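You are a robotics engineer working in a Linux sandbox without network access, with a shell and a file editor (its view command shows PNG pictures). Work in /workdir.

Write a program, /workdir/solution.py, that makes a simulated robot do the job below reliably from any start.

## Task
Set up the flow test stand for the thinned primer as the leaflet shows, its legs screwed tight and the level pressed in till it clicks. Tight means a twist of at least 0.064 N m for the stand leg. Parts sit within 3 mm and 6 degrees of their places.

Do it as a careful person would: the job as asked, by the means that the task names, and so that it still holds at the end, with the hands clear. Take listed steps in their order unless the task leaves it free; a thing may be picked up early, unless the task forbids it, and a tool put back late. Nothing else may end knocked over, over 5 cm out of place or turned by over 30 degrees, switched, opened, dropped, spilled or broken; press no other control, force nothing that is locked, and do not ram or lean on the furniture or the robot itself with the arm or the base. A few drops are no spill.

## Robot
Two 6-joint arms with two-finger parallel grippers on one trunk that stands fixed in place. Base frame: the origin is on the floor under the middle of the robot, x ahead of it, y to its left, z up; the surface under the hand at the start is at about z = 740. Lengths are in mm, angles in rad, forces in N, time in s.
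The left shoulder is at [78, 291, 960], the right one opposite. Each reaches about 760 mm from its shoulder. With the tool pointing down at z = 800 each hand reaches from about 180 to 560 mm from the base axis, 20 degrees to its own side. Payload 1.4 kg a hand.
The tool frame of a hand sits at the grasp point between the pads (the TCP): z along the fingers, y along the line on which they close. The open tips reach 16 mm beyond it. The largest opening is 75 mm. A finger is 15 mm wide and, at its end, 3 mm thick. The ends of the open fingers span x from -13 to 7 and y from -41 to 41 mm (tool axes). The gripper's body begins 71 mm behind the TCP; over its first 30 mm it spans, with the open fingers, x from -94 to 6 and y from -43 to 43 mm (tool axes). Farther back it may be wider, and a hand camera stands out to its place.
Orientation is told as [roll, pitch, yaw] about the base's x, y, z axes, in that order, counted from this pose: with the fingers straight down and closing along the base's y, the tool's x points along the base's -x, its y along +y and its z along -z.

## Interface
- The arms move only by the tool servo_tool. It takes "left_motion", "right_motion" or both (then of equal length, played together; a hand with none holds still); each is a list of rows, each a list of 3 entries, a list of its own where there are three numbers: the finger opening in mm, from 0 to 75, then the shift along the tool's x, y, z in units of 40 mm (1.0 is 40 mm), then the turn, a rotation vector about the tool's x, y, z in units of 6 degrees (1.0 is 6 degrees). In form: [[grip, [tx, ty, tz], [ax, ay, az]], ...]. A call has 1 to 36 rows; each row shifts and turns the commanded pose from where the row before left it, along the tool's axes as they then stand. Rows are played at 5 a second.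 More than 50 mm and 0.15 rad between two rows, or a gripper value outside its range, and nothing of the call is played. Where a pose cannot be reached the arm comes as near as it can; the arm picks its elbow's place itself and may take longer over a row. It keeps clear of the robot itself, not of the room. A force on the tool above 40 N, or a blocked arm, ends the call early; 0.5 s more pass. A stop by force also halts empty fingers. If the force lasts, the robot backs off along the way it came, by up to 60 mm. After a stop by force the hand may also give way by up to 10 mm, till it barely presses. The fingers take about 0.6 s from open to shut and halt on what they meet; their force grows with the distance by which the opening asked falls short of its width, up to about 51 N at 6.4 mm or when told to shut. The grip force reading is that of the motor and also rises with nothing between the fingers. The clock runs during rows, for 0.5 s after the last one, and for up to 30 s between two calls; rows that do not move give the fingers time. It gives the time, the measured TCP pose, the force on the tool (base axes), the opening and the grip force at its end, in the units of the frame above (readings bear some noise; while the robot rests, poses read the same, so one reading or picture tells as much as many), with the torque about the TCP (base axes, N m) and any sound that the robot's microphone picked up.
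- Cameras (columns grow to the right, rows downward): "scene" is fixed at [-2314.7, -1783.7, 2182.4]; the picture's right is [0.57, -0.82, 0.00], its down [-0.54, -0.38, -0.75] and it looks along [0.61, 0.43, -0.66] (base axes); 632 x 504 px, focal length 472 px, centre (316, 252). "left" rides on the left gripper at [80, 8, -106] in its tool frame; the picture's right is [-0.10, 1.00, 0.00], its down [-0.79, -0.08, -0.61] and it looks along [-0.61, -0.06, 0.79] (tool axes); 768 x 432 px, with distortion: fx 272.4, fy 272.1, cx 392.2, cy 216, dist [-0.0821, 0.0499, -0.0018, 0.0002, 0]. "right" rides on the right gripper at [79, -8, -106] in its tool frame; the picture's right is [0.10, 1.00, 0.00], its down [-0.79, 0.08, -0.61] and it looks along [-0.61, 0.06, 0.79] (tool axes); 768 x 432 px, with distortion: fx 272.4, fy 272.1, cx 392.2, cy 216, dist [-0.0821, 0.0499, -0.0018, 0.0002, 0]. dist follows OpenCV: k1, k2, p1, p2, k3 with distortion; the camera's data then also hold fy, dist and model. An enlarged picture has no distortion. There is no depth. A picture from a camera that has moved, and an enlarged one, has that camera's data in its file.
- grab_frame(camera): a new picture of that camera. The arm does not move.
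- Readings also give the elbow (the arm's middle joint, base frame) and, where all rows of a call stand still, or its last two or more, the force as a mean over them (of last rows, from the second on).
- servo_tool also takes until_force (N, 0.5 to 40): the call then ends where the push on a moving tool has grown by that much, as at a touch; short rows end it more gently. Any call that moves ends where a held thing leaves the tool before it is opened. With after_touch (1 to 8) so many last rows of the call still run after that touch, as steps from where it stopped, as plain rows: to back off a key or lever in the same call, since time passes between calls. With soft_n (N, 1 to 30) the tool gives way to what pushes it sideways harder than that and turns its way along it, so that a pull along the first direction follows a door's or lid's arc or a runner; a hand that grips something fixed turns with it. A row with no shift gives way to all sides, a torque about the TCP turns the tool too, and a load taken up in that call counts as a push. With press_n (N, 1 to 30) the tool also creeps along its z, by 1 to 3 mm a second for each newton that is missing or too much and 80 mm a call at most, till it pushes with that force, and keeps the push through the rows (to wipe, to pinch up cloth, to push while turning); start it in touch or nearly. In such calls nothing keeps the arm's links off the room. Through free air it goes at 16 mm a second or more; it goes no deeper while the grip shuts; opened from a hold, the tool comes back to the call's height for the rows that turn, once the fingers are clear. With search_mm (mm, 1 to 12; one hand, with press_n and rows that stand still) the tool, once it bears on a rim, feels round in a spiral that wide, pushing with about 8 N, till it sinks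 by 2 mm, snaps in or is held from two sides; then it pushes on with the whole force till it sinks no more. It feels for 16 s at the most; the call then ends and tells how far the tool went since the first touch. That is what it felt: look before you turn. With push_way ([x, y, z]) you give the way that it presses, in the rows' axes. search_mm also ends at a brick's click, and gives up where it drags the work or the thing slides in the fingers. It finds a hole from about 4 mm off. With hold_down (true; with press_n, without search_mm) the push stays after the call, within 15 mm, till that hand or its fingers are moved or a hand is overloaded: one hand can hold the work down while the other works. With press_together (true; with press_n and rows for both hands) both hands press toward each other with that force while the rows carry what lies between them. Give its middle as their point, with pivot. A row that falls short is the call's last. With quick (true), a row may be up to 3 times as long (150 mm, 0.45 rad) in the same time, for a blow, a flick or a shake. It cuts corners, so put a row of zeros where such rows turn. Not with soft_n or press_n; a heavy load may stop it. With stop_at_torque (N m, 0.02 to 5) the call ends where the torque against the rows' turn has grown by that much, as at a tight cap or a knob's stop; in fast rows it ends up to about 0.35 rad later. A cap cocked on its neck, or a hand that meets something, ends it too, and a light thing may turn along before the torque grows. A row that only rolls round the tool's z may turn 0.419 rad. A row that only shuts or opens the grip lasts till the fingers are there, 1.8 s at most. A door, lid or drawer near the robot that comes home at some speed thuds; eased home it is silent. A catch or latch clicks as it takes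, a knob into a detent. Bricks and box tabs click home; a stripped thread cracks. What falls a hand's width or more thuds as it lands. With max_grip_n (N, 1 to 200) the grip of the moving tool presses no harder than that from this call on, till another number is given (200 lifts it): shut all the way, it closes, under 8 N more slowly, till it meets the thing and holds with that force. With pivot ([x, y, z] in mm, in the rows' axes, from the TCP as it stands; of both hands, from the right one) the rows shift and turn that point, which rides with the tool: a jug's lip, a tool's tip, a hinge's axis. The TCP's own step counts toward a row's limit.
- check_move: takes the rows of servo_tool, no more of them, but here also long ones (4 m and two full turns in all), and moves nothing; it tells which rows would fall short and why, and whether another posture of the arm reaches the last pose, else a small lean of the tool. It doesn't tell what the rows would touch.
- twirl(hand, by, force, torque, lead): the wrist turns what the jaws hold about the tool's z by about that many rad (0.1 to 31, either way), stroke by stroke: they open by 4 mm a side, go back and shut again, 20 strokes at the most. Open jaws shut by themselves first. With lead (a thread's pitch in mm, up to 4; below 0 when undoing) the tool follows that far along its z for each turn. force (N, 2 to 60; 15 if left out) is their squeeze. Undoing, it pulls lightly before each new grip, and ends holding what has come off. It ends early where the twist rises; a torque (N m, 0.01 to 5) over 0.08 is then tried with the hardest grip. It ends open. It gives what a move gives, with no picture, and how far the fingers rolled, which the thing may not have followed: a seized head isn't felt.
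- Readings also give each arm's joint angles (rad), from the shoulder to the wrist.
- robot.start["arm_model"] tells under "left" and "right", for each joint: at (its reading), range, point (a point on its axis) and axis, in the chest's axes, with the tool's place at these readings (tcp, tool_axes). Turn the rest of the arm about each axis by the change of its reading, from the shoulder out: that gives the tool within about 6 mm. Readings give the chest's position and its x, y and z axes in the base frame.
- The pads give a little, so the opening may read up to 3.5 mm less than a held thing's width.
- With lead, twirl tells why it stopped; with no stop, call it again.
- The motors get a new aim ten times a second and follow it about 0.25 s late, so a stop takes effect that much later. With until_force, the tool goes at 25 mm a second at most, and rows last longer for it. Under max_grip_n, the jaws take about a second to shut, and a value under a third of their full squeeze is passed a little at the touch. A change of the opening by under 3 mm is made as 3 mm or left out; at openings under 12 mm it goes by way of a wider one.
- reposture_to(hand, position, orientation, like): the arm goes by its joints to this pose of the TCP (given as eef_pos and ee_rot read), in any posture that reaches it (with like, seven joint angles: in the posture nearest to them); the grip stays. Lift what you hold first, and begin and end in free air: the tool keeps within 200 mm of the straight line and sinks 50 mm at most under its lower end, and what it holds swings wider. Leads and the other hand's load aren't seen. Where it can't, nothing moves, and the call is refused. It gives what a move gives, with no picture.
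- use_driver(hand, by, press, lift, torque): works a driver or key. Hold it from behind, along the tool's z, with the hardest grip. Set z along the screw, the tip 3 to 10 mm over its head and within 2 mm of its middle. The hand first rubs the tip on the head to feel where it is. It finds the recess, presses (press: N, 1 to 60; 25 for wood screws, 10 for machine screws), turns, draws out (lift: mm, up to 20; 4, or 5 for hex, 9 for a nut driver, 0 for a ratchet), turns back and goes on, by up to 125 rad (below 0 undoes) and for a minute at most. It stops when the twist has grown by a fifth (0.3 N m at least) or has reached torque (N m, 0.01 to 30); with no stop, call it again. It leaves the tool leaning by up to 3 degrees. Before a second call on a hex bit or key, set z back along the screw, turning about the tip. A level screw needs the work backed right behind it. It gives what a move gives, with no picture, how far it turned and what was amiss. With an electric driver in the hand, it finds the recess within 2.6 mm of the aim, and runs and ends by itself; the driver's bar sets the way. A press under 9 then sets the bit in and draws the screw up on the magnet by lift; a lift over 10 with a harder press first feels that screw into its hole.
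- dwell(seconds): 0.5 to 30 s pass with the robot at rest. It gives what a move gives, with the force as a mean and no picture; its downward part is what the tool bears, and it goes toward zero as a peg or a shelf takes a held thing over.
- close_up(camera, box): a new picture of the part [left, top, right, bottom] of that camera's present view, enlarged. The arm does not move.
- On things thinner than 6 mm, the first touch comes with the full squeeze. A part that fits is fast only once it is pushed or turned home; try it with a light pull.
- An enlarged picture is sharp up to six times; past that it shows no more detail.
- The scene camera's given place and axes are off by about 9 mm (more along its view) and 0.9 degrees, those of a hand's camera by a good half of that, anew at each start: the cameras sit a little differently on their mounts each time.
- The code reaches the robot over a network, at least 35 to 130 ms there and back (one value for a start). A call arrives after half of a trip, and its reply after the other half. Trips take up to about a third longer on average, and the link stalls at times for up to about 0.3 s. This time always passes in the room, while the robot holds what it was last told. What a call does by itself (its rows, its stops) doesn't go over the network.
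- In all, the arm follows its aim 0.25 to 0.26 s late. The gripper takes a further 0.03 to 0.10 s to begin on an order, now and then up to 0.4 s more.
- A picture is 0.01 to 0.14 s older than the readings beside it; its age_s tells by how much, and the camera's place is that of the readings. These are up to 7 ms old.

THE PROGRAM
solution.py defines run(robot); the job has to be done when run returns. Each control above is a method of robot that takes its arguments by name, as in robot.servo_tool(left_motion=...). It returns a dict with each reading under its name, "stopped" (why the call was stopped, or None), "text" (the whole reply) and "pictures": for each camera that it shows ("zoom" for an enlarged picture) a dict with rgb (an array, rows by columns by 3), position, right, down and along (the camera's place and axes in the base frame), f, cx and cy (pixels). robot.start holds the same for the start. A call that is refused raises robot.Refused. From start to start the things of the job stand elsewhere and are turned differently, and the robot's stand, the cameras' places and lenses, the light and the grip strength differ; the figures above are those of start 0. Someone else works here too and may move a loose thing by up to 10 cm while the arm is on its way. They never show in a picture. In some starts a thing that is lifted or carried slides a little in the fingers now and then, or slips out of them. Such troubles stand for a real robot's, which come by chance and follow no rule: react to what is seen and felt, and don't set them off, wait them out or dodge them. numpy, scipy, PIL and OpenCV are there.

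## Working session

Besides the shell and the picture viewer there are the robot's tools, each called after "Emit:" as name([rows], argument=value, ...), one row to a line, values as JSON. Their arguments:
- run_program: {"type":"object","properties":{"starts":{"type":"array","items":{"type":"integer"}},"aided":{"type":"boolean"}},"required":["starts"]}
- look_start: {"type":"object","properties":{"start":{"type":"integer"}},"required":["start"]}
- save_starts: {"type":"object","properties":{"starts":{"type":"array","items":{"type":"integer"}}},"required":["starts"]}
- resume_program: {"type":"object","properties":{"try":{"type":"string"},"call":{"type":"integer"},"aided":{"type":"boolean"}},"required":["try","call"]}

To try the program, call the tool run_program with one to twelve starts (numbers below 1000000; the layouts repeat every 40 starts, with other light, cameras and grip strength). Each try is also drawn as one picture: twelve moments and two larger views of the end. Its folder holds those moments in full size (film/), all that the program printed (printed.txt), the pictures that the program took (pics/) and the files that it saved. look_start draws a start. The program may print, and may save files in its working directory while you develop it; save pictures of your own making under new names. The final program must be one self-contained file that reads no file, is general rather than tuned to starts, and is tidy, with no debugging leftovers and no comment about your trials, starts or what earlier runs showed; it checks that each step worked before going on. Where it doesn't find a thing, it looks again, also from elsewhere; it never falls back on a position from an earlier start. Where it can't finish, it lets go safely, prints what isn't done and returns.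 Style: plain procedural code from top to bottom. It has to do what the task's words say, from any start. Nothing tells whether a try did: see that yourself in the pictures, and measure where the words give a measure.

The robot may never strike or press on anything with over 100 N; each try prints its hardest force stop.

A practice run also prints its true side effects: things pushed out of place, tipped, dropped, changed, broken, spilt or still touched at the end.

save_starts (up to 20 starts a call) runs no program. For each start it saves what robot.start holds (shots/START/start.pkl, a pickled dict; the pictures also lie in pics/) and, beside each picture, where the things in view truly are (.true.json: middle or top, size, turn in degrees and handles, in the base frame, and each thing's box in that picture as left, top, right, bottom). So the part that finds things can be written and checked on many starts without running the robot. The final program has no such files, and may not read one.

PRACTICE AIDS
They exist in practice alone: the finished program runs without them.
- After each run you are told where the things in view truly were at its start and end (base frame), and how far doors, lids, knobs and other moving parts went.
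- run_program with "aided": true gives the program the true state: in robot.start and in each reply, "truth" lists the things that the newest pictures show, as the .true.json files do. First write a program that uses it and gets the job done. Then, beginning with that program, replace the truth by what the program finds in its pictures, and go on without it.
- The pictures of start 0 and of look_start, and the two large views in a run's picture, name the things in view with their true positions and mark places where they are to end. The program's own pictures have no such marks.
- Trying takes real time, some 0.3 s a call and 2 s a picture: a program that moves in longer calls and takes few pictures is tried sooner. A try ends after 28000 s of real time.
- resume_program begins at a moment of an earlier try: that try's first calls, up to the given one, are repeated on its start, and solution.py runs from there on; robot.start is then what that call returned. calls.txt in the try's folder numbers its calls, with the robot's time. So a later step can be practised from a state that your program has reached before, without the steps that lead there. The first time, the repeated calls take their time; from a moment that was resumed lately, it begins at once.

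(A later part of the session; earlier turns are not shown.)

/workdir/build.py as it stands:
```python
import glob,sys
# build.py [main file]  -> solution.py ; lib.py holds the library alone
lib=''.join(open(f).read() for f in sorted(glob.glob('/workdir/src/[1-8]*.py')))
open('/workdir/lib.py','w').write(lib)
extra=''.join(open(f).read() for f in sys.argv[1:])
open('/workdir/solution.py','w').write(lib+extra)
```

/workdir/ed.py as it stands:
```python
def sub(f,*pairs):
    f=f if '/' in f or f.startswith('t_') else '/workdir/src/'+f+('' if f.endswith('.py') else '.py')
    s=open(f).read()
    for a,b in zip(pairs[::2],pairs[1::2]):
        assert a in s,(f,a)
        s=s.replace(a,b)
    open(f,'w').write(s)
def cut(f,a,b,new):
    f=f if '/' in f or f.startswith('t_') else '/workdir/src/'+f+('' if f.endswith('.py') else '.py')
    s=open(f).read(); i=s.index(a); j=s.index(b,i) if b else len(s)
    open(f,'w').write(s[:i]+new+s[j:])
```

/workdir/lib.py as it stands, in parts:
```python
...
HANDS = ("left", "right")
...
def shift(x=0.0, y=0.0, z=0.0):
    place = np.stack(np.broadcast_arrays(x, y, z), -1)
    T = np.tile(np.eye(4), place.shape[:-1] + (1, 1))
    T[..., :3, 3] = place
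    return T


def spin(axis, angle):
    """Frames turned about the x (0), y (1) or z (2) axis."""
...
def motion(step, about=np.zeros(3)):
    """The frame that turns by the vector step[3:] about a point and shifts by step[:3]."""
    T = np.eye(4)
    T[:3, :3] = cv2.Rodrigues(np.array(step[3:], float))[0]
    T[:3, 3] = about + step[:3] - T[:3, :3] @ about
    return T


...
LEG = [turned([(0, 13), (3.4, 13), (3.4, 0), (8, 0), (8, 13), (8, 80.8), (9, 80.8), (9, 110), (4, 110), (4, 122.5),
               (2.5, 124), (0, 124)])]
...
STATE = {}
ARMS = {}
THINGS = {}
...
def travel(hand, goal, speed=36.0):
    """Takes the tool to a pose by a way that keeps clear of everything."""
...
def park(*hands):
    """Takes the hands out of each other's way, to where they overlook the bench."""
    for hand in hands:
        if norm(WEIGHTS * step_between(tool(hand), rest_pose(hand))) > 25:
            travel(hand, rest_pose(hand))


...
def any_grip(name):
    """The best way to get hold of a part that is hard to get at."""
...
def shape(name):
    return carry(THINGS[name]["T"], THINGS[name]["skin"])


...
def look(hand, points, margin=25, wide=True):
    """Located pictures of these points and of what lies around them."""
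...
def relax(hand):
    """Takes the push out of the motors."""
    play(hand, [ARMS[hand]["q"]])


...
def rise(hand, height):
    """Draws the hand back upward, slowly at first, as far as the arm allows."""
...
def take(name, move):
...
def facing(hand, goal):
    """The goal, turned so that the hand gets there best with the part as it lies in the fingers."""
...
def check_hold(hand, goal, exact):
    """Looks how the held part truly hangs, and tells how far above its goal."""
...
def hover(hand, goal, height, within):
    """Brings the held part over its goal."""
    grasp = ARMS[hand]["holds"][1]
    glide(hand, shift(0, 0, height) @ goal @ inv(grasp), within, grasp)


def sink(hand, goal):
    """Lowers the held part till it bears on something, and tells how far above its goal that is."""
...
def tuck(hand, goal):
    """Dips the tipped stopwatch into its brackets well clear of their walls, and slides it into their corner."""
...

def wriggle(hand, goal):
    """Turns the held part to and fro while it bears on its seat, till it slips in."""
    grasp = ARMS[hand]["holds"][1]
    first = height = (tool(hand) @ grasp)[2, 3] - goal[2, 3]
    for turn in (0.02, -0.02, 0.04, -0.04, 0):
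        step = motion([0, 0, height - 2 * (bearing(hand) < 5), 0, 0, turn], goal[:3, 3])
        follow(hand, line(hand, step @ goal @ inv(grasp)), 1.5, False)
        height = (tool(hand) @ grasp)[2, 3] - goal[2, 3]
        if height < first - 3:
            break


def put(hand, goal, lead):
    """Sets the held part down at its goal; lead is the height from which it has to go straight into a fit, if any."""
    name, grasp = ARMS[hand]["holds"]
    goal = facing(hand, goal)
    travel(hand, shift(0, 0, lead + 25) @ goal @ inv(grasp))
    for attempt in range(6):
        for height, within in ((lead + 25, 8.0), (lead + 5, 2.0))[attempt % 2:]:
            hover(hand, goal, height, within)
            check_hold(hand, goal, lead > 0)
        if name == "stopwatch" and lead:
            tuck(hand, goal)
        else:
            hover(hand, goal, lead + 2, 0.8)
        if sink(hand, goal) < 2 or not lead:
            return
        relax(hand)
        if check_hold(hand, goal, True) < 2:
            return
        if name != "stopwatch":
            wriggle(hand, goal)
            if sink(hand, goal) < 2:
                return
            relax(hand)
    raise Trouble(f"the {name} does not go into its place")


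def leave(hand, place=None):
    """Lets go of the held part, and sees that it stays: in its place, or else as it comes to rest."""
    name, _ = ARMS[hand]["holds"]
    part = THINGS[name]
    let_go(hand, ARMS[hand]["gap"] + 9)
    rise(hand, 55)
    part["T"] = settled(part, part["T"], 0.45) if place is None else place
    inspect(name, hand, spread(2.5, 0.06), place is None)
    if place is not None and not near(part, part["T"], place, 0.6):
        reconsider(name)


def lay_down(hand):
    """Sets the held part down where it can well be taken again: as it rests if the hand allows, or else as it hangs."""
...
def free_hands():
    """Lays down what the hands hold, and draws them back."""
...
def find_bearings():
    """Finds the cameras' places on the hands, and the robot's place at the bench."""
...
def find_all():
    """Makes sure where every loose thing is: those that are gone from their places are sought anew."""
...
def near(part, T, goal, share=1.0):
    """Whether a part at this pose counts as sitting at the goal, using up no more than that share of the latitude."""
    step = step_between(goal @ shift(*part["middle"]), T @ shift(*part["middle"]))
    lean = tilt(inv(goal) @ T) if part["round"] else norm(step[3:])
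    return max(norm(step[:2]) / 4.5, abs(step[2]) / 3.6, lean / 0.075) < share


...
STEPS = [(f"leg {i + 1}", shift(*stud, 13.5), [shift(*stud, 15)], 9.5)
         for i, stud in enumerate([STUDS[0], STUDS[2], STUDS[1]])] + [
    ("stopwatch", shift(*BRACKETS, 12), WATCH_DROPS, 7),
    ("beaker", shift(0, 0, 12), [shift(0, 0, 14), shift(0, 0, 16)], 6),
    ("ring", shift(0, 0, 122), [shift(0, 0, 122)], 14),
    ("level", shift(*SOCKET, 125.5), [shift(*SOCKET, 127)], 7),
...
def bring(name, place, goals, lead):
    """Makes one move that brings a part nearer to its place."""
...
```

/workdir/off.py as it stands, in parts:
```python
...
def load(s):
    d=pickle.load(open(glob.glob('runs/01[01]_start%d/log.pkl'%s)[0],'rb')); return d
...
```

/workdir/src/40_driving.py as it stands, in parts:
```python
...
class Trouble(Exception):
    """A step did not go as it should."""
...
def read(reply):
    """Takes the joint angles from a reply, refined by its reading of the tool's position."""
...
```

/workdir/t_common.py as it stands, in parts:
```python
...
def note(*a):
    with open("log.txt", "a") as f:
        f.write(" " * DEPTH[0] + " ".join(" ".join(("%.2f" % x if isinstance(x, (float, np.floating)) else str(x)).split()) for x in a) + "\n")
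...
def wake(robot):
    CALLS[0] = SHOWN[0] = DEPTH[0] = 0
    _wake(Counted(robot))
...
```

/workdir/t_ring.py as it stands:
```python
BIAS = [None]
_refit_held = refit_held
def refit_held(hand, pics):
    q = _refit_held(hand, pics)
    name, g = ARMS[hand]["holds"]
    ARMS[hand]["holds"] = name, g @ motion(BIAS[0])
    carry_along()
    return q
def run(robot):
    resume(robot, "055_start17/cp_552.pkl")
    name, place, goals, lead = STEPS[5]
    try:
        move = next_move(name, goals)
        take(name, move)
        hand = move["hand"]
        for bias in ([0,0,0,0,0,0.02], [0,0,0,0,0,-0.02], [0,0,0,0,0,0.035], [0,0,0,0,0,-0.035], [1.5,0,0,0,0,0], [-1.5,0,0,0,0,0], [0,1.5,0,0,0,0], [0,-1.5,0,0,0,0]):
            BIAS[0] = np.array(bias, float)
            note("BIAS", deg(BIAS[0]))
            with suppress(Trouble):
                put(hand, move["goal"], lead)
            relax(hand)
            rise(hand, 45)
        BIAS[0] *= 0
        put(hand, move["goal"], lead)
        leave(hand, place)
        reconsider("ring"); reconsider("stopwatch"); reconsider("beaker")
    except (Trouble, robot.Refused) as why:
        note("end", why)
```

Emit:
resume_program(try="055_start17", call=552)

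```text
start 17: the program crashed; ended at 1386 s after 302 calls; force stops 0; side effects: none; picture: runs/057_start17/film.png
truly, at the start (base frame, mm): catch beaker middle [427.0, 18.0, 770.0], turned 69.0 degrees; cup ring middle [590.0, 190.0, 763.0], turned -90.0 degrees; flow cup middle [687.0, -1.0, 766.0], turned 143.0 degrees; paint sieve middle [364.0, -313.0, 754.0], turned 128.0 degrees; stopwatch middle [444.0, -117.0, 749.0], turned 96.0 degrees; stand leg middle [430.0, 240.0, 808.0], turned -90.0 degrees; stand leg middle [430.0, 190.0, 808.0], turned -90.0 degrees; stand leg middle [430.0, 140.0, 808.0], turned -90.0 degrees; bubble level middle [527.0, -158.0, 750.0], turned -90.0 degrees; nozzle seal middle [425.0, -460.0, 757.0], turned -90.0 degrees; air cap middle [500.0, -455.0, 767.0], turned -90.0 degrees
truly, at the end (base frame, mm): catch beaker middle [580.0, 0.0, 782.0], turned 98.0 degrees; cup ring middle [580.0, 0.0, 868.0], turned -90.0 degrees; flow cup middle [451.0, -350.0, 773.0], turned 174.0 degrees; paint sieve middle [364.0, -313.0, 754.0], turned 128.0 degrees; stopwatch middle [584.0, -104.0, 761.0], turned -90.0 degrees; stand leg middle [557.0, 49.0, 814.0], turned -105.0 degrees; stand leg middle [557.0, -49.0, 814.0], turned -120.0 degrees; stand leg middle [634.0, 0.0, 814.0], turned -120.0 degrees; bubble level middle [527.0, -158.0, 750.0], turned -90.0 degrees; leaflet middle [856.0, -16.0, 873.0], turned -89.0 degrees; nozzle seal middle [425.0, -460.0, 757.0], turned -90.0 degrees; air cap middle [500.0, -455.0, 767.0], turned -90.0 degrees; valve stem middle [425.0, -530.0, 773.0], turned -90.0 degrees; air baffle middle [500.0, -525.0, 752.0], turned -90.0 degrees; valve spring middle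 [425.0, -595.0, 764.0], turned -90.0 degrees
Traceback (most recent call last):
  File "solution.py", line 2195, in run
    put(hand, move["goal"], lead)
    ~~~^^^^^^^^^^^^^^^^^^^^^^^^^^
  File "solution.py", line 2120, in outer
    r = inner(*a, **k)
  File "solution.py", line 1547, in put
    name, grasp = ARMS[hand]["holds"]
    ^^^^^^^^^^^
TypeError: cannot unpack non-iterable NoneType object
```

```bash
cd /workdir; ./lg 057 | grep -v held | sed 's/lean.*//' | cut -c1-150
```

```text
/workdir/runs/057_start17
take ring left 44 p40 h-29 grip at [18. 43. 13.] final c552 t1005
 inspect ring [0.53 0.52] (10.1 189.8 17.9 t0 h0) moved [ 0.6 0. -0.1 0.1 0.1 0.2] pic 0
took F [-0.4 0.6 -3.1] M [ 0.12 -0.09 0.02] 
BIAS [0. 0. 0. 0. 0. 1.15]
 put (0.0 0.0 122.0 t0 h0) p40 h-29 c566 t1027
 sink 12.81 in 8 [ 0.3 -1.5 12.8 -0.4 0.1 -0. ] F [-1.9 -0.7 2.9] M [0.08 0.01 0.09] 
 wriggle [ 1.9 0.3 14.4 -0.2 -0.4 -0.4] F [ 2. -0.8 -1. ] M [ 0.12 0.02 -0.04] 
 sink 13.90 in 6 [ 1.8 -0.2 13.9 -0.2 -0.6 0.1] F [0.9 0.4 2.3] M [ 0.12 0.15 -0.01] 
 sink 11.82 in 14 [ 0.3 -1.1 11.8 -0.5 0. 0.1] F [-4.9 0.1 4.3] M [0.06 0.13 0.09] 
 wriggle [ 0.1 -2.9 13.6 -0.7 -0.1 -0.6] F [-1.7 -0.1 -0.4] M [ 0.06 -0.1 -0.03] 
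 sink 12.26 in 8 [ 0.5 -1.6 12.3 -0.6 -0.1 -0.1] F [-1.9 -1.5 4.7] M [0. 0.07 0.05] 
 sink 11.39 in 17 [ 0.3 -0.9 11.4 -0.2 0.2 -0.1] F [-4.6 0.4 5.6] M [0. 0.1 0.21] 
 wriggle [ 0.7 -0.2 16.6 -0.2 -0. -0.6] F [ 0.1 1. -1.9] M [ 0.03 0.02 -0.16] 
 sink 15.64 in 6 [ 0.3 -0.4 15.6 -0.3 0.1 -0.3] F [-1.1 1.7 2.6] M [-0.17 0.18 -0.29] 
 sink 10.94 in 11 [ 0.8 -0.5 10.9 0. 0. -0.1] F [-3.4 3. 2.5] M [0.05 0.02 0.05] 
 wriggle [ 1.7 0.6 14.4 -0.3 -0.3 0. ] F [ 2.9 -1.7 -1.2] M [ 0.08 -0.04 -0.03] 
 sink 13.50 in 6 [ 1.3 -0.5 13.5 -0.2 -0.4 0.2] F [0.6 0.2 0.5] M [0.06 0.13 0.01] 
 sink 12.44 in 12 [ 1.6 -0.8 12.4 -0.1 -0.1 -0.1] F [-1.8 1.4 1.7] M [ 0.02 0.01 -0.02] 
 wriggle [ 2.9 0.3 19.2 0. -0.4 -0.4] F [ 1.2 -0.8 -2.9] M [ 0.08 -0.08 0.01] 
 sink 12.73 in 14 [ 1.2 0. 12.7 0.2 0.2 0.1] F [-0.9 0.5 4. ] M [-0.02 0.02 0.13] 
 sink 11.30 in 17 [ 1. -0.6 11.3 -0.3 0. -0.2] F [-3.2 1.1 6.1] M [-0.02 0.09 0. ] 
 wriggle [-1.1 2.2 17.2 0.3 0.4 -0.1] F [ 2.2 -1.8 -2.2] M [ 0.14 -0.04 -0.02] 
 sink 13.32 in 13 [ 1.8 -0.9 13.3 -0.1 -0.1 -0.1] F [-0.9 0.2 2.3] M [0.03 0.02 0. ] 
TROUBLE in put the ring does not go into its place c824 t1349 
BIAS [ 0. 0. 0. 0. 0. -1.15]
 put (0.0 0.0 122.0 t0 h0) p43 h-36 c827 t1354
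 sink 0.03 in 10 [ 0.8 -1. 0. 0.1 0.6 -0.1] F [-0.5 0.1 -0.4] M [ 0.05 -0.08 -0.01] 
BIAS [0. 0. 0. 0. 0. 2.01]
 put (0.0 0.0 122.0 t0 h0) p44 h-33 c848 t1377
BIAS [ 0. 0. 0. 0. 0. -2.01]
```

```bash
cd /workdir; ./lg 057 | grep held | head -3 | cut -c1-150; python3 -c "
import cv2
a=cv2.imread('runs/057_start17/o002.jpg'); print(a.shape); cv2.imwrite('v/a.png',cv2.resize(a,None,fx=1.7,fy=1.7,interpolation=cv2.INTER_CUBIC))"
```

```text
 held ring 0.49 moved [-0.6 -0.2 -0. -0.2 -0.2 -0.2] (-3.0 4.4 156.3 t2 h0) pic 1
 held ring 0.49 moved [-0.1 -0.1 0.1 0.5 -0. 0.6] (-1.4 -0.6 139.1 t0 h-1) pic 2
 held ring 0.48 moved [-0. -0. 0. 0.7 -0. 0.8] (0.3 -1.0 135.7 t1 h-1) pic 3
(435, 768, 3)
```

View /workdir/v/a.png

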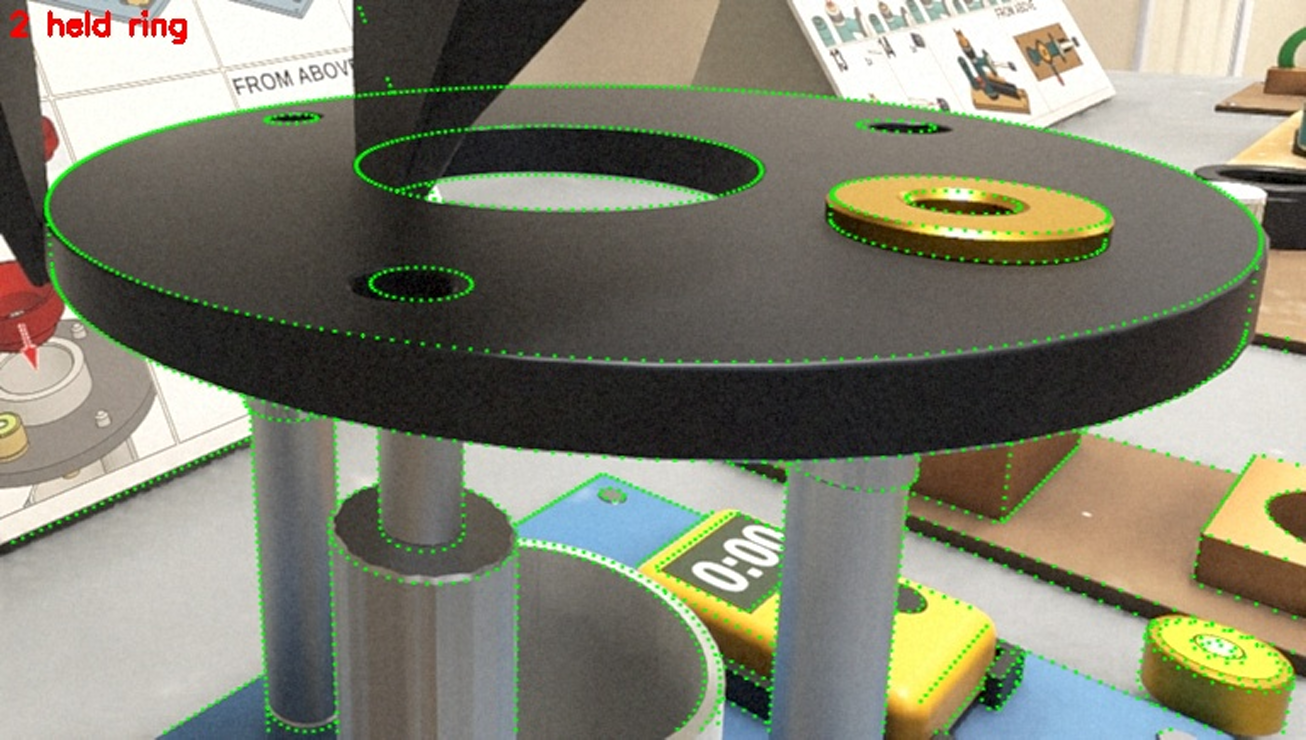

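```bash
cd /workdir; cat > att.py <<'EOF'
import sys,glob,re,collections
S=collections.defaultdict(list)
for pre in sys.argv[1:]:
  for d in sorted(glob.glob('runs/%s*'%pre)):
    try: L=open(d+'/log.txt').read().split('\n')
    except: continue
    cur=None
    for l in L:
        w=l.split()
        if not w: continue
        if w[0]=='take':
            cur=[] if ' final ' in l else None
            if cur is not None: S[w[1]].append(cur)
        elif w[0] in('lay_down','free_hands'): cur=None
        elif w[0]=='sink' and cur is not None: cur.append(round(float(w[1]),1))
for k,v in S.items():
    v=[a for a in v if a]
    print(k,len(v),'first ok',sum(len(a)==1 and a[0]<2 for a in v),[a for a in v if len(a)>1 or a[0]>=2])
EOF
python3 att.py 041 043 045 055
```

```text
leg 97 first ok 89 [[8.2, -0.2], [8.1, -0.3], [8.0, -0.2], [7.3, -0.7], [7.8, -0.6], [7.2], [4.6, -0.3], [8.7, -0.2]]
stopwatch 36 first ok 34 [[8.0], [2.6, 0.9]]
beaker 31 first ok 30 [[2.2, 2.3, 2.0, 1.4]]
ring 31 first ok 30 [[10.8, 10.5, 10.4, 9.6]]
level 30 first ok 29 [[5.1, -1.6]]
cup 29 first ok 23 [[25.9, 0.4], [24.3, 0.3], [24.9, 0.1], [23.1, 0.3], [22.7, 23.2, -0.0], [25.4, -0.1]]
sieve 29 first ok 29 []
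```

```bash
cd /workdir; cat > /tmp/e2.py <<'EOF'
from ed import *
cut('70_handling', 'def wriggle(hand, goal):', 'def leave(hand', '''def put(hand, goal, lead):
    """Sets the held part down at its goal; lead is the height from which it has to go straight into a fit, if any."""
    name, grasp = ARMS[hand]["holds"]
    aim = goal = facing(hand, goal)
    travel(hand, shift(0, 0, lead + 25) @ goal @ inv(grasp))
    for attempt, turn in enumerate((0, -0.018, 0.018, 0, -0.035, 0.035, 0)):
        aim = aim @ spin(2, turn * (name == "ring"))
        for height, within in ((lead + 25, 8.0), (lead + 5, 2.0))[attempt % 2:]:
            hover(hand, aim, height, within)
            check_hold(hand, goal, lead > 0)
        if name == "stopwatch" and lead:
            tuck(hand, goal)
        else:
            hover(hand, aim, lead + 2, 0.8)
        if sink(hand, aim) < 2 or not lead:
            return
        relax(hand)
        if check_hold(hand, goal, True) < 2:
            return
        # The next attempt follows the way in which the rim of the fit has pushed the part aside.
        aim = shift(*np.clip(0.6 * (THINGS[name]["T"] - goal)[:2, 3], -1, 1)) @ goal
    raise Trouble(f"the {name} does not go into its place")


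''')
sub('t_ring.py', '''    ARMS[hand]["holds"] = name, g @ motion(BIAS[0])
''', '''    ARMS[hand]["holds"] = name, G0[0] @ motion(BIAS[0])
''', 'BIAS = [None]', 'BIAS, G0 = [None], [None]', '''        for bias in''', '''        travel(hand, shift(0, 0, 30) @ move["goal"] @ inv(ARMS[hand]["holds"][1]))
        for _ in range(3): _refit_held(hand, look(hand, shape(name), 12))
        G0[0] = ARMS[hand]["holds"][1]
        for bias in''', '''            relax(hand)
            rise(hand, 45)
''', '''            relax(hand)
            hover(hand, move["goal"], 7, 1.5)
            hover(hand, move["goal"], 20, 1.5)
''', ', [0,0,0,0,0,0.035], [0,0,0,0,0,-0.035], [1.5,0,0,0,0,0], [-1.5,0,0,0,0,0]', ', [0,0,0,0,0,0.035], [1.5,0,0,0,0,0]')
EOF
python3 /tmp/e2.py; python3 build.py t_common.py t_ring.py
```

```text
(no output)
```

Emit:
resume_program(try="055_start17", call=552)

```text
start 17: the program ran to its end; ended at 1490 s after 430 calls; force stops 0; side effects: none; picture: runs/058_start17/film.png
truly, at the start (base frame, mm): catch beaker middle [427.0, 18.0, 770.0], turned 69.0 degrees; cup ring middle [590.0, 190.0, 763.0], turned -90.0 degrees; flow cup middle [687.0, -1.0, 766.0], turned 143.0 degrees; paint sieve middle [364.0, -313.0, 754.0], turned 128.0 degrees; stopwatch middle [444.0, -117.0, 749.0], turned 96.0 degrees; stand leg middle [430.0, 240.0, 808.0], turned -90.0 degrees; stand leg middle [430.0, 190.0, 808.0], turned -90.0 degrees; stand leg middle [430.0, 140.0, 808.0], turned -90.0 degrees; bubble level middle [527.0, -158.0, 750.0], turned -90.0 degrees; nozzle seal middle [425.0, -460.0, 757.0], turned -90.0 degrees; air cap middle [500.0, -455.0, 767.0], turned -90.0 degrees
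truly, at the end (base frame, mm): catch beaker middle [580.0, 0.0, 782.0], turned 98.0 degrees; cup ring middle [581.0, 1.0, 868.0], turned -90.0 degrees; flow cup middle [451.0, -350.0, 773.0], turned 174.0 degrees; paint sieve middle [364.0, -313.0, 754.0], turned 128.0 degrees; stopwatch middle [584.0, -104.0, 761.0], turned -90.0 degrees; stand leg middle [557.0, 49.0, 814.0], turned -105.0 degrees; stand leg middle [557.0, -49.0, 814.0], turned -120.0 degrees; stand leg middle [634.0, 0.0, 814.0], turned -120.0 degrees; bubble level middle [527.0, -158.0, 750.0], turned -90.0 degrees; leaflet middle [856.0, -16.0, 873.0], turned -89.0 degrees; air cap middle [500.0, -455.0, 767.0], turned -90.0 degrees; air filter middle [585.0, -475.0, 767.0], turned -90.0 degrees
```

```bash
cd /workdir; ./lg 058 | grep -vE "held|put " | sed 's/lean.*//' | cut -c1-150
```

```text
/workdir/runs/058_start17
take ring left 44 p40 h-29 grip at [18. 43. 13.] final c552 t1005
 inspect ring [0.53 0.51] (10.1 189.7 17.8 t0 h0) moved [ 0.6 -0. -0.2 0.1 0.1 0.1] pic 0
took F [ 0.2 1. -3.4] M [ 0.1 -0.06 0. ] 
BIAS [0. 0. 0. 0. 0. 1.15]
 sink 0.87 in 14 [-0.1 -0.2 0.9 0.1 1.2 0.1] F [-3.8 -1.6 4.1] M [0.13 0.26 0.16] 
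BIAS [ 0. 0. 0. 0. 0. -1.15]
 sink 7.78 in 19 [ 0.3 -0.6 7.8 -0.2 0.7 -0.3] F [-3.9 6.2 6.5] M [-0.61 0.37 -0.56] 
 sink 0.63 in 19 [ 0.4 -0.6 0.6 0.2 0.9 -0.4] F [-3.4 1.5 7.6] M [ 0.19 0.38 -0.16] 
BIAS [0. 0. 0. 0. 0. 2.01]
 sink 14.21 in 7 [ 0.2 -0.6 14.2 0. 0.6 0.2] F [-2.4 0.2 1.7] M [0.13 0.19 0.01] 
 sink 15.04 in 6 [ 0.1 -0.2 15. -0.1 0.5 -0.1] F [-4.7 1.4 1.1] M [0.16 0.17 0. ] 
 sink 1.84 in 12 [ 0.6 -0.1 1.8 0.1 0.5 -0.1] F [-3.5 1.5 2.8] M [0.21 0.21 0. ] 
BIAS [1.5 0. 0. 0. 0. 0. ]
 sink 2.41 in 12 [ 0.6 -1. 2.4 0.4 0.6 -0.2] F [-1.7 1.6 2.6] M [ 0.2 0.21 -0.02] 
 sink 2.00 in 14 [ 0.2 -0.9 2. 0.2 1. -0.2] F [-3.2 -0.9 3.7] M [0.21 0.26 0.05] 
BIAS [0. 1.5 0. 0. 0. 0. ]
 sink 15.19 in 6 [ 0.9 0.1 15.2 0.1 0.1 0.1] F [-3.6 3.6 2.5] M [ 0.19 0.17 -0.02] 
 sink 14.14 in 10 [-0.2 -0.2 14.1 0.2 0.3 0. ] F [-3.2 2.3 2.9] M [ 0.19 0.23 -0.09] 
 sink 10.95 in 14 [ 0.3 0. 10.9 0.1 0.5 -0.3] F [-3. 5.9 5. ] M [-0.44 0.33 -0.57] 
 sink 0.69 in 14 [ 0.3 -0.5 0.7 0.1 1.1 -0.4] F [-4.7 3.7 4. ] M [ 0.01 0.06 -0.21] 
BIAS [ 0. -1.5 0. 0. 0. 0. ]
 sink 0.90 in 10 [-0.1 -0.9 0.9 0.2 0.9 -0.2] F [-2.2 0.3 -0.5] M [ 0.13 -0.02 -0.03] 
 sink -0.24 in 14 [ 0.4 0.1 -0.2 0.6 0.9 -0.4] F [-3.7 1.1 2.7] M [ 0.08 0.09 -0.19] 
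 inspect ring [0.51 0.63] (0.8 -0.1 121.1 t0 h1) moved [ 0.8 -0.1 -0.9 -0.2 -0. 1.1] pic 34
 peer [ 1. -0. 126.] c953 t1426
reconsider ring (0.8 -0.1 121.1 t0 h1) -> (0.8 0.1 121.5 t0 h0) own 39.10 rival 39.00 9s
 peer [ 5. -105. 21.] c963 t1447
reconsider stopwatch (5.1 -105.1 12.0 t0 h0) -> (4.0 -104.5 12.5 t0 h-0) own 21.74 rival 21.76 4s
 peer [ 0. 0. 42.] c972 t1469
reconsider beaker (0.0 0.0 12.0 t0 h0) -> (-0.8 -0.4 11.8 t0 h-0) own 24.52 rival 24.67 4s
```

```bash
cd /workdir; cat > t_watch.py <<'EOF'

class Spy:
    def __init__(self, robot): self.robot = robot; self.start = robot.start; self.Refused = robot.Refused; self.last = {}
    def __getattr__(self, name):
        def call(**k):
            r = getattr(self.robot, name)(**k)
            if name == "close_up":
                for t in r.get("truth") or (): self.last[t["name"]] = t
            return r
        return call
def run(robot):
    spy = Spy(robot)
    wake(spy)
    find_bearings(); find_all()
    for i, (name, place, *_) in enumerate(STEPS[:3]):
        THINGS["ghost %d" % i] = dict(solids=LEG, T=shift(0, 0, -1.5) @ place)
    name, place, goals, lead = STEPS[3]
    part, done = THINGS[name], 0
    for _ in range(9):
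        try:
            if near(THINGS[name], THINGS[name]["T"], place):
                done += 1
                if done == 4: break
                THINGS[name]["T"] = place
                STATE["whim"] = 1.0
                park(*HANDS); move = any_grip(name); take(name, move); lay_down(move["hand"]); leave(move["hand"])
                STATE["whim"] = 0.5
            bring(name, place, goals, lead)
            t = spy.last["stopwatch"]
            note("TRUTH", t["centre"], t.get("turn", t.get("yaw")), "near" if near(THINGS[name], THINGS[name]["T"], place) else "NOT")
        except Trouble:
            free_hands(); find_all()
EOF
python3 build.py t_common.py t_watch.py; python3 -c "
import json,glob
print(json.load(open(glob.glob('shots/0/pics/*.true.json')[0]))['things'][0])"
```

```text
{'name': 'catch beaker', 'centre': [367.0, 371.0, 770.0], 'size': [52.0, 52.0, 60.0], 'yaw': -125.0, 'tilt': 0, 'foot_top_z': [740.0, 800.0], 'box': [278, 77, 283, 85]}
```

Emit:
run_program(starts=[60,65,66,69,62,63], aided=true)

```text
start 60: the program ran to its end; ended at 391 s after 228 calls; force stops 0; side effects: none; picture: runs/059_start60/film.png
truly, at the start (base frame, mm): catch beaker middle [466.0, 372.0, 770.0], turned -72.0 degrees; cup ring middle [540.0, 240.0, 763.0], turned -90.0 degrees; flow cup middle [315.0, -119.0, 773.0], turned -122.0 degrees; paint sieve middle [508.0, -283.0, 754.0], turned -105.0 degrees; stopwatch middle [409.0, -84.0, 749.0], turned -178.0 degrees; stand leg middle [380.0, 290.0, 808.0], turned -90.0 degrees; stand leg middle [380.0, 240.0, 808.0], turned -90.0 degrees; stand leg middle [380.0, 190.0, 808.0], turned -90.0 degrees; bubble level middle [393.0, 115.0, 750.0], turned -88.0 degrees
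truly, at the end (base frame, mm): catch beaker middle [466.0, 372.0, 770.0], turned -72.0 degrees; cup ring middle [540.0, 240.0, 763.0], turned -90.0 degrees; flow cup middle [315.0, -119.0, 773.0], turned -122.0 degrees; paint sieve middle [508.0, -283.0, 754.0], turned -105.0 degrees; stopwatch middle [534.0, -56.0, 761.0], turned -90.0 degrees; stand leg middle [380.0, 290.0, 808.0], turned -90.0 degrees; stand leg middle [380.0, 240.0, 808.0], turned -90.0 degrees; stand leg middle [380.0, 190.0, 808.0], turned -90.0 degrees; bubble level middle [393.0, 115.0, 750.0], turned -88.0 degrees; air cap middle [450.0, -405.0, 767.0], turned -90.0 degrees; nozzle seal middle [375.0, -410.0, 757.0], turned -90.0 degrees; air filter middle [535.0, -425.0, 767.0], turned -90.0 degrees; valve stem middle [375.0, -480.0, 773.0], turned -90.0 degrees; air baffle middle [450.0, -475.0, 752.0], turned -90.0 degrees; valve spring middle [375.0, -545.0, 764.0], turned -90.0 degrees; paint nozzle middle [450.0, -545.0, 767.0], turned -90.0 degrees

start 65: the program ran to its end; ended at 246 s after 149 calls; force stops 0; side effects: none; picture: runs/059_start65/film.png
truly, at the start (base frame, mm): catch beaker middle [437.0, -17.0, 770.0], turned 17.0 degrees; cup ring middle [590.0, 190.0, 763.0], turned -90.0 degrees; flow cup middle [497.0, -158.0, 773.0], turned 105.0 degrees; paint sieve middle [606.0, -352.0, 754.0], turned 86.0 degrees; stopwatch middle [417.0, -99.0, 749.0], turned -2.0 degrees; stand leg middle [430.0, 240.0, 808.0], turned -90.0 degrees; stand leg middle [430.0, 190.0, 808.0], turned -90.0 degrees; stand leg middle [430.0, 140.0, 808.0], turned -90.0 degrees; bubble level middle [413.0, -320.0, 750.0], turned 144.0 degrees; nozzle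 seal middle [425.0, -460.0, 757.0], turned -90.0 degrees; air cap middle [500.0, -455.0, 767.0], turned -90.0 degrees; valve stem middle [425.0, -530.0, 773.0], turned -90.0 degrees; air filter middle [585.0, -475.0, 767.0], turned -90.0 degrees; air baffle middle [500.0, -525.0, 752.0], turned -90.0 degrees
truly, at the end (base frame, mm): catch beaker middle [437.0, -17.0, 770.0], turned 17.0 degrees; cup ring middle [590.0, 190.0, 763.0], turned -90.0 degrees; flow cup middle [497.0, -158.0, 773.0], turned 105.0 degrees; paint sieve middle [606.0, -352.0, 754.0], turned 86.0 degrees; stopwatch middle [584.0, -105.0, 761.0], turned -89.0 degrees; stand leg middle [430.0, 240.0, 808.0], turned -90.0 degrees; stand leg middle [430.0, 190.0, 808.0], turned -90.0 degrees; stand leg middle [430.0, 140.0, 808.0], turned -90.0 degrees; bubble level middle [413.0, -320.0, 750.0], turned 144.0 degrees; air cap middle [500.0, -455.0, 767.0], turned -90.0 degrees; nozzle seal middle [425.0, -460.0, 757.0], turned -90.0 degrees; valve stem middle [425.0, -530.0, 773.0], turned -90.0 degrees; air filter middle [585.0, -475.0, 767.0], turned -90.0 degrees; air baffle middle [500.0, -525.0, 752.0], turned -90.0 degrees; valve spring middle [425.0, -595.0, 764.0], turned -90.0 degrees; paint nozzle middle [500.0, -595.0, 767.0], turned -90.0 degrees

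start 66: the program ran to its end; ended at 800 s after 517 calls; force stops 0; side effects: none; picture: runs/059_start66/film.png
truly, at the start (base frame, mm): catch beaker middle [364.0, -16.0, 770.0], turned 44.0 degrees; cup ring middle [540.0, 190.0, 763.0], turned -90.0 degrees; flow cup middle [625.0, -355.0, 773.0], turned 173.0 degrees; paint sieve middle [334.0, -132.0, 754.0], turned -127.0 degrees; stopwatch middle [545.0, -373.0, 749.0], turned 83.0 degrees; stand leg middle [380.0, 240.0, 808.0], turned -90.0 degrees; stand leg middle [380.0, 190.0, 808.0], turned -90.0 degrees; stand leg middle [380.0, 140.0, 808.0], turned -90.0 degrees; bubble level middle [391.0, 69.0, 750.0], turned 132.0 degrees; nozzle seal middle [375.0, -460.0, 757.0], turned -90.0 degrees; air cap middle [450.0, -455.0, 767.0], turned -90.0 degrees; valve stem middle [375.0, -530.0, 773.0], turned -90.0 degrees; air filter middle [535.0, -475.0, 767.0], turned -90.0 degrees; air baffle middle [450.0, -525.0, 752.0], turned -90.0 degrees; valve spring middle [375.0, -595.0, 764.0], turned -90.0 degrees
truly, at the end (base frame, mm): catch beaker middle [364.0, -16.0, 770.0], turned 44.0 degrees; cup ring middle [540.0, 190.0, 763.0], turned -90.0 degrees; flow cup middle [625.0, -355.0, 773.0], turned 173.0 degrees; paint sieve middle [334.0, -132.0, 754.0], turned -127.0 degrees; stopwatch middle [535.0, -105.0, 761.0], turned -91.0 degrees; stand leg middle [380.0, 240.0, 808.0], turned -90.0 degrees; stand leg middle [380.0, 190.0, 808.0], turned -90.0 degrees; stand leg middle [380.0, 140.0, 808.0], turned -90.0 degrees; bubble level middle [391.0, 69.0, 750.0], turned 132.0 degrees; leaflet middle [790.0, 40.0, 873.0], turned -97.0 degrees; air cap middle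 [450.0, -455.0, 767.0], turned -90.0 degrees; air filter middle [535.0, -475.0, 767.0], turned -90.0 degrees; nozzle seal middle [375.0, -460.0, 757.0], turned -90.0 degrees; filter cover middle [610.0, -500.0, 756.0], turned -90.0 degrees; air baffle middle [450.0, -525.0, 752.0], turned -90.0 degrees

start 69: the program ran to its end; ended at 628 s after 273 calls; force stops 0; side effects: none; picture: runs/059_start69/film.png
truly, at the start (base frame, mm): catch beaker middle [430.0, 124.0, 770.0], turned 175.0 degrees; cup ring middle [590.0, 290.0, 763.0], turned -90.0 degrees; flow cup middle [477.0, -257.0, 773.0], turned -125.0 degrees; paint sieve middle [392.0, -58.0, 754.0], turned 117.0 degrees; stopwatch middle [419.0, 33.0, 749.0], turned 60.0 degrees; stand leg middle [430.0, 340.0, 808.0], turned -90.0 degrees; stand leg middle [430.0, 290.0, 808.0], turned -90.0 degrees; stand leg middle [430.0, 240.0, 808.0], turned -90.0 degrees; bubble level middle [685.0, -79.0, 750.0], turned -180.0 degrees; nozzle seal middle [425.0, -360.0, 757.0], turned -90.0 degrees; air cap middle [500.0, -355.0, 767.0], turned -90.0 degrees; valve stem middle [425.0, -430.0, 773.0], turned -90.0 degrees; air baffle middle [500.0, -425.0, 752.0], turned -90.0 degrees; air filter middle [585.0, -375.0, 767.0], turned -90.0 degrees
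truly, at the end (base frame, mm): catch beaker middle [430.0, 124.0, 770.0], turned 175.0 degrees; cup ring middle [590.0, 290.0, 763.0], turned -90.0 degrees; flow cup middle [477.0, -257.0, 773.0], turned -125.0 degrees; paint sieve middle [392.0, -58.0, 754.0], turned 117.0 degrees; stopwatch middle [586.0, -2.0, 769.0], turned -91.0 degrees; stand leg middle [430.0, 340.0, 808.0], turned -90.0 degrees; stand leg middle [430.0, 290.0, 808.0], turned -90.0 degrees; stand leg middle [430.0, 240.0, 808.0], turned -90.0 degrees; bubble level middle [685.0, -79.0, 750.0], turned -180.0 degrees; air cap middle [500.0, -355.0, 767.0], turned -90.0 degrees; nozzle seal middle [425.0, -360.0, 757.0], turned -90.0 degrees; valve stem middle [425.0, -430.0, 773.0], turned -90.0 degrees; air filter middle [585.0, -375.0, 767.0], turned -90.0 degrees; air baffle middle [500.0, -425.0, 752.0], turned -90.0 degrees; valve spring middle [425.0, -495.0, 764.0], turned -90.0 degrees; paint nozzle middle [500.0, -495.0, 767.0], turned -90.0 degrees

start 62: the program ran to its end; ended at 568 s after 353 calls; force stops 0; side effects: none; picture: runs/059_start62/film.png
truly, at the start (base frame, mm): catch beaker middle [303.0, -4.0, 770.0], turned 17.0 degrees; cup ring middle [440.0, 190.0, 763.0], turned -90.0 degrees; flow cup middle [406.0, -302.0, 773.0], turned -113.0 degrees; paint sieve middle [285.0, -353.0, 754.0], turned -153.0 degrees; stopwatch middle [243.0, -138.0, 749.0], turned -14.0 degrees; stand leg middle [280.0, 240.0, 808.0], turned -90.0 degrees; stand leg middle [280.0, 190.0, 808.0], turned -90.0 degrees; stand leg middle [280.0, 140.0, 808.0], turned -90.0 degrees; bubble level middle [308.0, -75.0, 750.0], turned 54.0 degrees; air cap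 middle [350.0, -455.0, 767.0], turned -90.0 degrees; nozzle seal middle [275.0, -460.0, 757.0], turned -90.0 degrees; air filter middle [435.0, -475.0, 767.0], turned -90.0 degrees; valve stem middle [275.0, -530.0, 773.0], turned -90.0 degrees; air baffle middle [350.0, -525.0, 752.0], turned -90.0 degrees; filter cover middle [510.0, -500.0, 756.0], turned -90.0 degrees; leaflet middle [695.0, -91.0, 873.0], turned -92.0 degrees
truly, at the end (base frame, mm): catch beaker middle [303.0, -4.0, 770.0], turned 17.0 degrees; cup ring middle [440.0, 190.0, 763.0], turned -90.0 degrees; flow cup middle [406.0, -302.0, 773.0], turned -113.0 degrees; paint sieve middle [285.0, -353.0, 754.0], turned -153.0 degrees; stopwatch middle [436.0, -105.0, 761.0], turned -89.0 degrees; stand leg middle [280.0, 240.0, 808.0], turned -90.0 degrees; stand leg middle [280.0, 190.0, 808.0], turned -90.0 degrees; stand leg middle [280.0, 140.0, 808.0], turned -90.0 degrees; bubble level middle [308.0, -75.0, 750.0], turned 54.0 degrees; leaflet middle [695.0, -91.0, 873.0], turned -92.0 degrees; air cap middle [350.0, -455.0, 767.0], turned -90.0 degrees; air filter middle [435.0, -475.0, 767.0], turned -90.0 degrees; nozzle seal middle [275.0, -460.0, 757.0], turned -90.0 degrees; filter cover middle [510.0, -500.0, 756.0], turned -90.0 degrees; air baffle middle [350.0, -525.0, 752.0], turned -90.0 degrees; valve stem middle [275.0, -530.0, 773.0], turned -90.0 degrees

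start 63: the program ran to its end; ended at 354 s after 212 calls; force stops 0; side effects: none; picture: runs/059_start63/film.png
truly, at the start (base frame, mm): catch beaker middle [400.0, 39.0, 770.0], turned -26.0 degrees; cup ring middle [590.0, 190.0, 763.0], turned -90.0 degrees; flow cup middle [647.0, -171.0, 773.0], turned 11.0 degrees; paint sieve middle [479.0, -186.0, 758.0], turned 179.0 degrees; stopwatch middle [472.0, -60.0, 749.0], turned -175.0 degrees; stand leg middle [430.0, 240.0, 808.0], turned -90.0 degrees; stand leg middle [430.0, 190.0, 808.0], turned -90.0 degrees; stand leg middle [430.0, 140.0, 808.0], turned -90.0 degrees; bubble level middle [483.0, -379.0, 750.0], turned 175.0 degrees; nozzle seal middle [425.0, -460.0, 757.0], turned -90.0 degrees; air cap middle [500.0, -455.0, 767.0], turned -90.0 degrees
truly, at the end (base frame, mm): catch beaker middle [400.0, 39.0, 770.0], turned -26.0 degrees; cup ring middle [590.0, 190.0, 763.0], turned -90.0 degrees; flow cup middle [647.0, -171.0, 773.0], turned 11.0 degrees; paint sieve middle [479.0, -186.0, 758.0], turned 179.0 degrees; stopwatch middle [584.0, -104.0, 761.0], turned -91.0 degrees; stand leg middle [430.0, 240.0, 808.0], turned -90.0 degrees; stand leg middle [430.0, 190.0, 808.0], turned -90.0 degrees; stand leg middle [430.0, 140.0, 808.0], turned -90.0 degrees; bubble level middle [483.0, -379.0, 750.0], turned 175.0 degrees; air cap middle [500.0, -455.0, 767.0], turned -90.0 degrees; nozzle seal middle [425.0, -460.0, 757.0], turned -90.0 degrees; valve stem middle [425.0, -530.0, 773.0], turned -90.0 degrees; air filter middle [585.0, -475.0, 767.0], turned -90.0 degrees; air baffle middle [500.0, -525.0, 752.0], turned -90.0 degrees; valve spring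 middle [425.0, -595.0, 764.0], turned -90.0 degrees; paint nozzle middle [500.0, -595.0, 767.0], turned -90.0 degrees
```

```bash
cd /workdir; for d in runs/059*; do echo "## $d"; grep -E "take.*final|tuck|TRUTH|TROUBLE|reconsider|sink" $d/log.txt | sed 's/^ *//; s/ F \[.*//; s/grip at.*//; s/take stopwatch//' | grep -vE "^sink .* in 0 " | cut -c1-120 | tr '\n' '|' | sed 's/| right/\n right/g; s/| left/\n left/g'; echo; done
```

```text
## runs/059_start60
 right 60 p40 h2 |sink 1.19 in 7 [-0.9 2.2 1.2 0.3 0.6 0.2]|tuck [ 2. -0.3 1.5 0. -0.5 0.1]|sink -0.81 in 1 [ 0.7 0.6 -0.8 0. -0.4 -0.2]|TRUTH [535.0, -55.0, 761.0] -91.00 near|TROUBLE in take the fingers missed the stopwatch c88 t159 |sink 0.15 in 3 [ 0.7 0.1 0.2 0. -0.1 -0.2]
 right 60 p-9 h0 |sink 0.66 in 6 [-0.5 0.4 0.7 -0. 0.7 0.2]|tuck [ 1.9 0.7 -0.8 0.5 -0.5 -0.1]|TRUTH [535.0, -56.0, 761.0] -90.00 near|TROUBLE in take the fingers missed the stopwatch c203 t348 |
## runs/059_start62
 right 44 p0 h75 |TROUBLE in take the right arm was stopped: stopped in row 7 (right hand): the held thing left the tool; the commanded po|sink -1.12 in 1 [-0.7 1.8 -1.1 -0.2 0.2 0.5]
 right 44 p0 h68 |sink 2.81 in 8 [-0.1 -0.2 2.8 -0. 0.4 -0.2]|tuck [ 3.9 2.7 2.7 0.7 -0.9 -0.2]|sink -0.58 in 3 [ 0.8 0. -0.6 0.4 -0.4 -0.1]|TRUTH [434.0, -106.0, 761.0] -90.00 near|TROUBLE in take the fingers missed the stopwatch c149 t245 |TROUBLE in take the fingers missed the stopwatch c190 t313 |sink 0.94 in 3 [ 2.7 3.8 0.9 0.7 -0.5 -0.2]
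 right 60 p40 h90 |sink 2.39 in 7 [ 3.7 1.8 2.4 0.2 -0.6 0.4]|tuck [ 2.3 -2.2 1.6 -0.1 -1. -0.4]|sink 1.32 in 4 [ 1.5 -1.6 1.3 -0.4 -0.6 -0.3]|reconsider stopwatch (6.8 -104.6 15.9 t8 h1) -> (6.8 -105.5 16.7 t8 h1) own 26.54 rival 26.58 4s|TRUTH [436.0, -105.0, 765.0] -89.00 NOT
 right 44 p-1 h0 |sink -0.58 in 9 [-0.5 -0.3 -0.6 0. 0.5 -0.3]|tuck [ 2.8 2.8 -1. 0.6 -1.1 0.1]|reconsider stopwatch (4.4 -106.1 15.0 t0 h1) -> (5.2 -105.6 12.9 t0 h1) own 22.09 rival 22.26 5s|TRUTH [436.0, -105.0, 761.0] -89.00 near|
## runs/059_start63
 right 60 p40 h4 |sink 2.28 in 9 [ 0.3 0.2 2.3 0.3 -0.3 0.2]|tuck [ 2. -1.4 2. 0.1 -0.7 -0.3]|sink 1.59 in 6 [ 1.5 -0.6 1.6 -0.2 -0.9 -0.1]|reconsider stopwatch (7.3 -104.7 16.0 t8 h1) -> (7.6 -105.8 16.7 t8 h1) own 28.98 rival 29.25 4s|TRUTH [586.0, -106.0, 765.0] -89.00 NOT
 right 60 p30 h90 |sink 1.15 in 10 [ 2.5 0.1 1.1 0.1 -0.7 0. ]|tuck [-0.3 3.5 -2.5 0.6 -0.9 0.7]|TRUTH [584.0, -104.0, 761.0] -91.00 near|
## runs/059_start65
 right 44 p30 h87 |sink 0.68 in 9 [-0.1 0.6 0.7 0.2 0.5 -0. ]|tuck [ 2.6 3.2 0.9 0.8 -0.7 0.2]|sink 0.69 in 2 [ 0.7 0.8 0.7 0.5 -0.6 0.3]|reconsider stopwatch (1.5 -106.1 14.8 t1 h1) -> (4.7 -105.4 12.5 t0 h1) own 25.64 rival 25.84 4s|TRUTH [584.0, -105.0, 761.0] -89.00 near|
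## runs/059_start66
sink 1.18 in 2 [ 1.6 0.9 1.2 0.2 -0.2 -0.2]|TRUTH [402.0, -90.0, 749.0] -150.00 NOT
 right 44 p10 h-60 |sink 2.55 in 8 [ 2. 0.9 2.6 0.3 0.1 -0.2]|tuck [ 5.4 1. 2.4 0.5 -1.4 -0. ]|sink -0.37 in 3 [-0.1 1. -0.4 0.3 0.1 0.3]|TRUTH [535.0, -106.0, 761.0] -90.00 near|sink -0.09 in 3 [ 2.3 -0.9 -0.1 -0. -0. -0.1]
 right 44 p9 h29 |sink 1.90 in 9 [ 1.6 0. 1.9 0.1 0. -0.1]|tuck [ 2.4 1.8 -0.2 0.3 -0.9 0. ]|reconsider stopwatch (4.2 -107.4 19.1 t7 h-3) -> (6.7 -104.7 16.5 t8 h0) own 29.96 rival 29.96 5s|TRUTH [536.0, -105.0, 765.0] -90.00 NOT
 right 44 p17 h0 |sink 1.59 in 10 [ 0.7 0.6 1.6 -0.1 0.2 -0.1]|tuck [ 4. 3. 0.5 0.6 -1.2 -0.1]|sink 0.88 in 2 [ 2.4 0.7 0.9 0.1 -0.4 -0.1]|reconsider stopwatch (3.2 -105.9 19.6 t5 h1) -> (6.0 -105.1 16.5 t8 h1) own 30.36 rival 30.48 4s|TRUTH [535.0, -105.0, 765.0] -89.00 NOT
 right 44 p17 h0 |sink 1.49 in 11 [ 3. 1.7 1.5 0.3 -0.5 0.2]|tuck [ 0.4 0.8 -0.6 0.1 -0.7 -0.1]|TRUTH [534.0, -105.0, 761.0] -90.00 near|sink -0.42 in 1 [-1.2 0.6 -0.4 0.1 -0.4 0. ]
 right 44 p10 h89 |sink 1.35 in 9 [ 1.7 -0.3 1.4 -0.2 -0.6 0.2]|tuck [ 4.2 2.4 1.3 0.5 -1.4 -0.2]|sink 1.02 in 4 [ 1.7 0.8 1. 0.4 -0.2 -0.1]|reconsider stopwatch (4.4 -105.5 19.9 t6 h1) -> (7.5 -104.7 16.5 t8 h0) own 30.32 rival 30.56 4s|TRUTH [536.0, -105.0, 765.0] -90.00 NOT
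 right 60 p-9 h-89 |sink 2.89 in 10 [ 1.6 1.4 2.9 0.5 -0.2 0.3]|tuck [ 0.8 0.6 1.5 0.2 -0.9 -0. ]|sink 1.17 in 2 [ 0.5 0.6 1.2 0.1 -0.7 -0.3]|reconsider stopwatch (4.2 -104.5 15.2 t1 h1) -> (4.7 -105.4 12.8 t0 h1) own 24.20 rival 24.23 4s|TRUTH [535.0, -105.0, 761.0] -89.00 near|sink -0.25 in 2 [ 0.8 0.1 -0.3 0.1 -0.4 -0. ]
 right 44 p9 h90 |sink 1.95 in 8 [ 1.2 0.5 1.9 0.2 0.2 -0.1]|tuck [ 4. 2.9 0.3 0.6 -1.4 0.3]|sink -1.29 in 2 [ 0.6 0.4 -1.3 0.2 -0.1 -0.1]|TRUTH [535.0, -105.0, 761.0] -91.00 near|
## runs/059_start69
 right 44 p20 h150 |sink 1.69 in 8 [0.6 1.9 1.7 0.2 0.1 0.2]|tuck [ 2.6 3.5 -0.1 1. -1.1 0.2]|reconsider stopwatch (8.8 -103.2 18.4 t1 h-1) -> (6.3 -101.7 20.6 t0 h-0) own 26.03 rival 26.12 4s|TRUTH [586.0, -2.0, 769.0] -91.00 NOT|TROUBLE in fetch no hand can get at the stopwatch c83 t158 |TROUBLE in fetch no hand can get at the stopwatch c107 t217 |TROUBLE in fetch no hand can get at the stopwatch c131 t279 |TROUBLE in fetch no hand can get at the stopwatch c155 t339 |TROUBLE in fetch no hand can get at the stopwatch c179 t398 |TROUBLE in fetch no hand can get at the stopwatch c203 t453 |TROUBLE in fetch no hand can get at the stopwatch c227 t514 |TROUBLE in fetch no hand can get at the stopwatch c251 t575 |
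```

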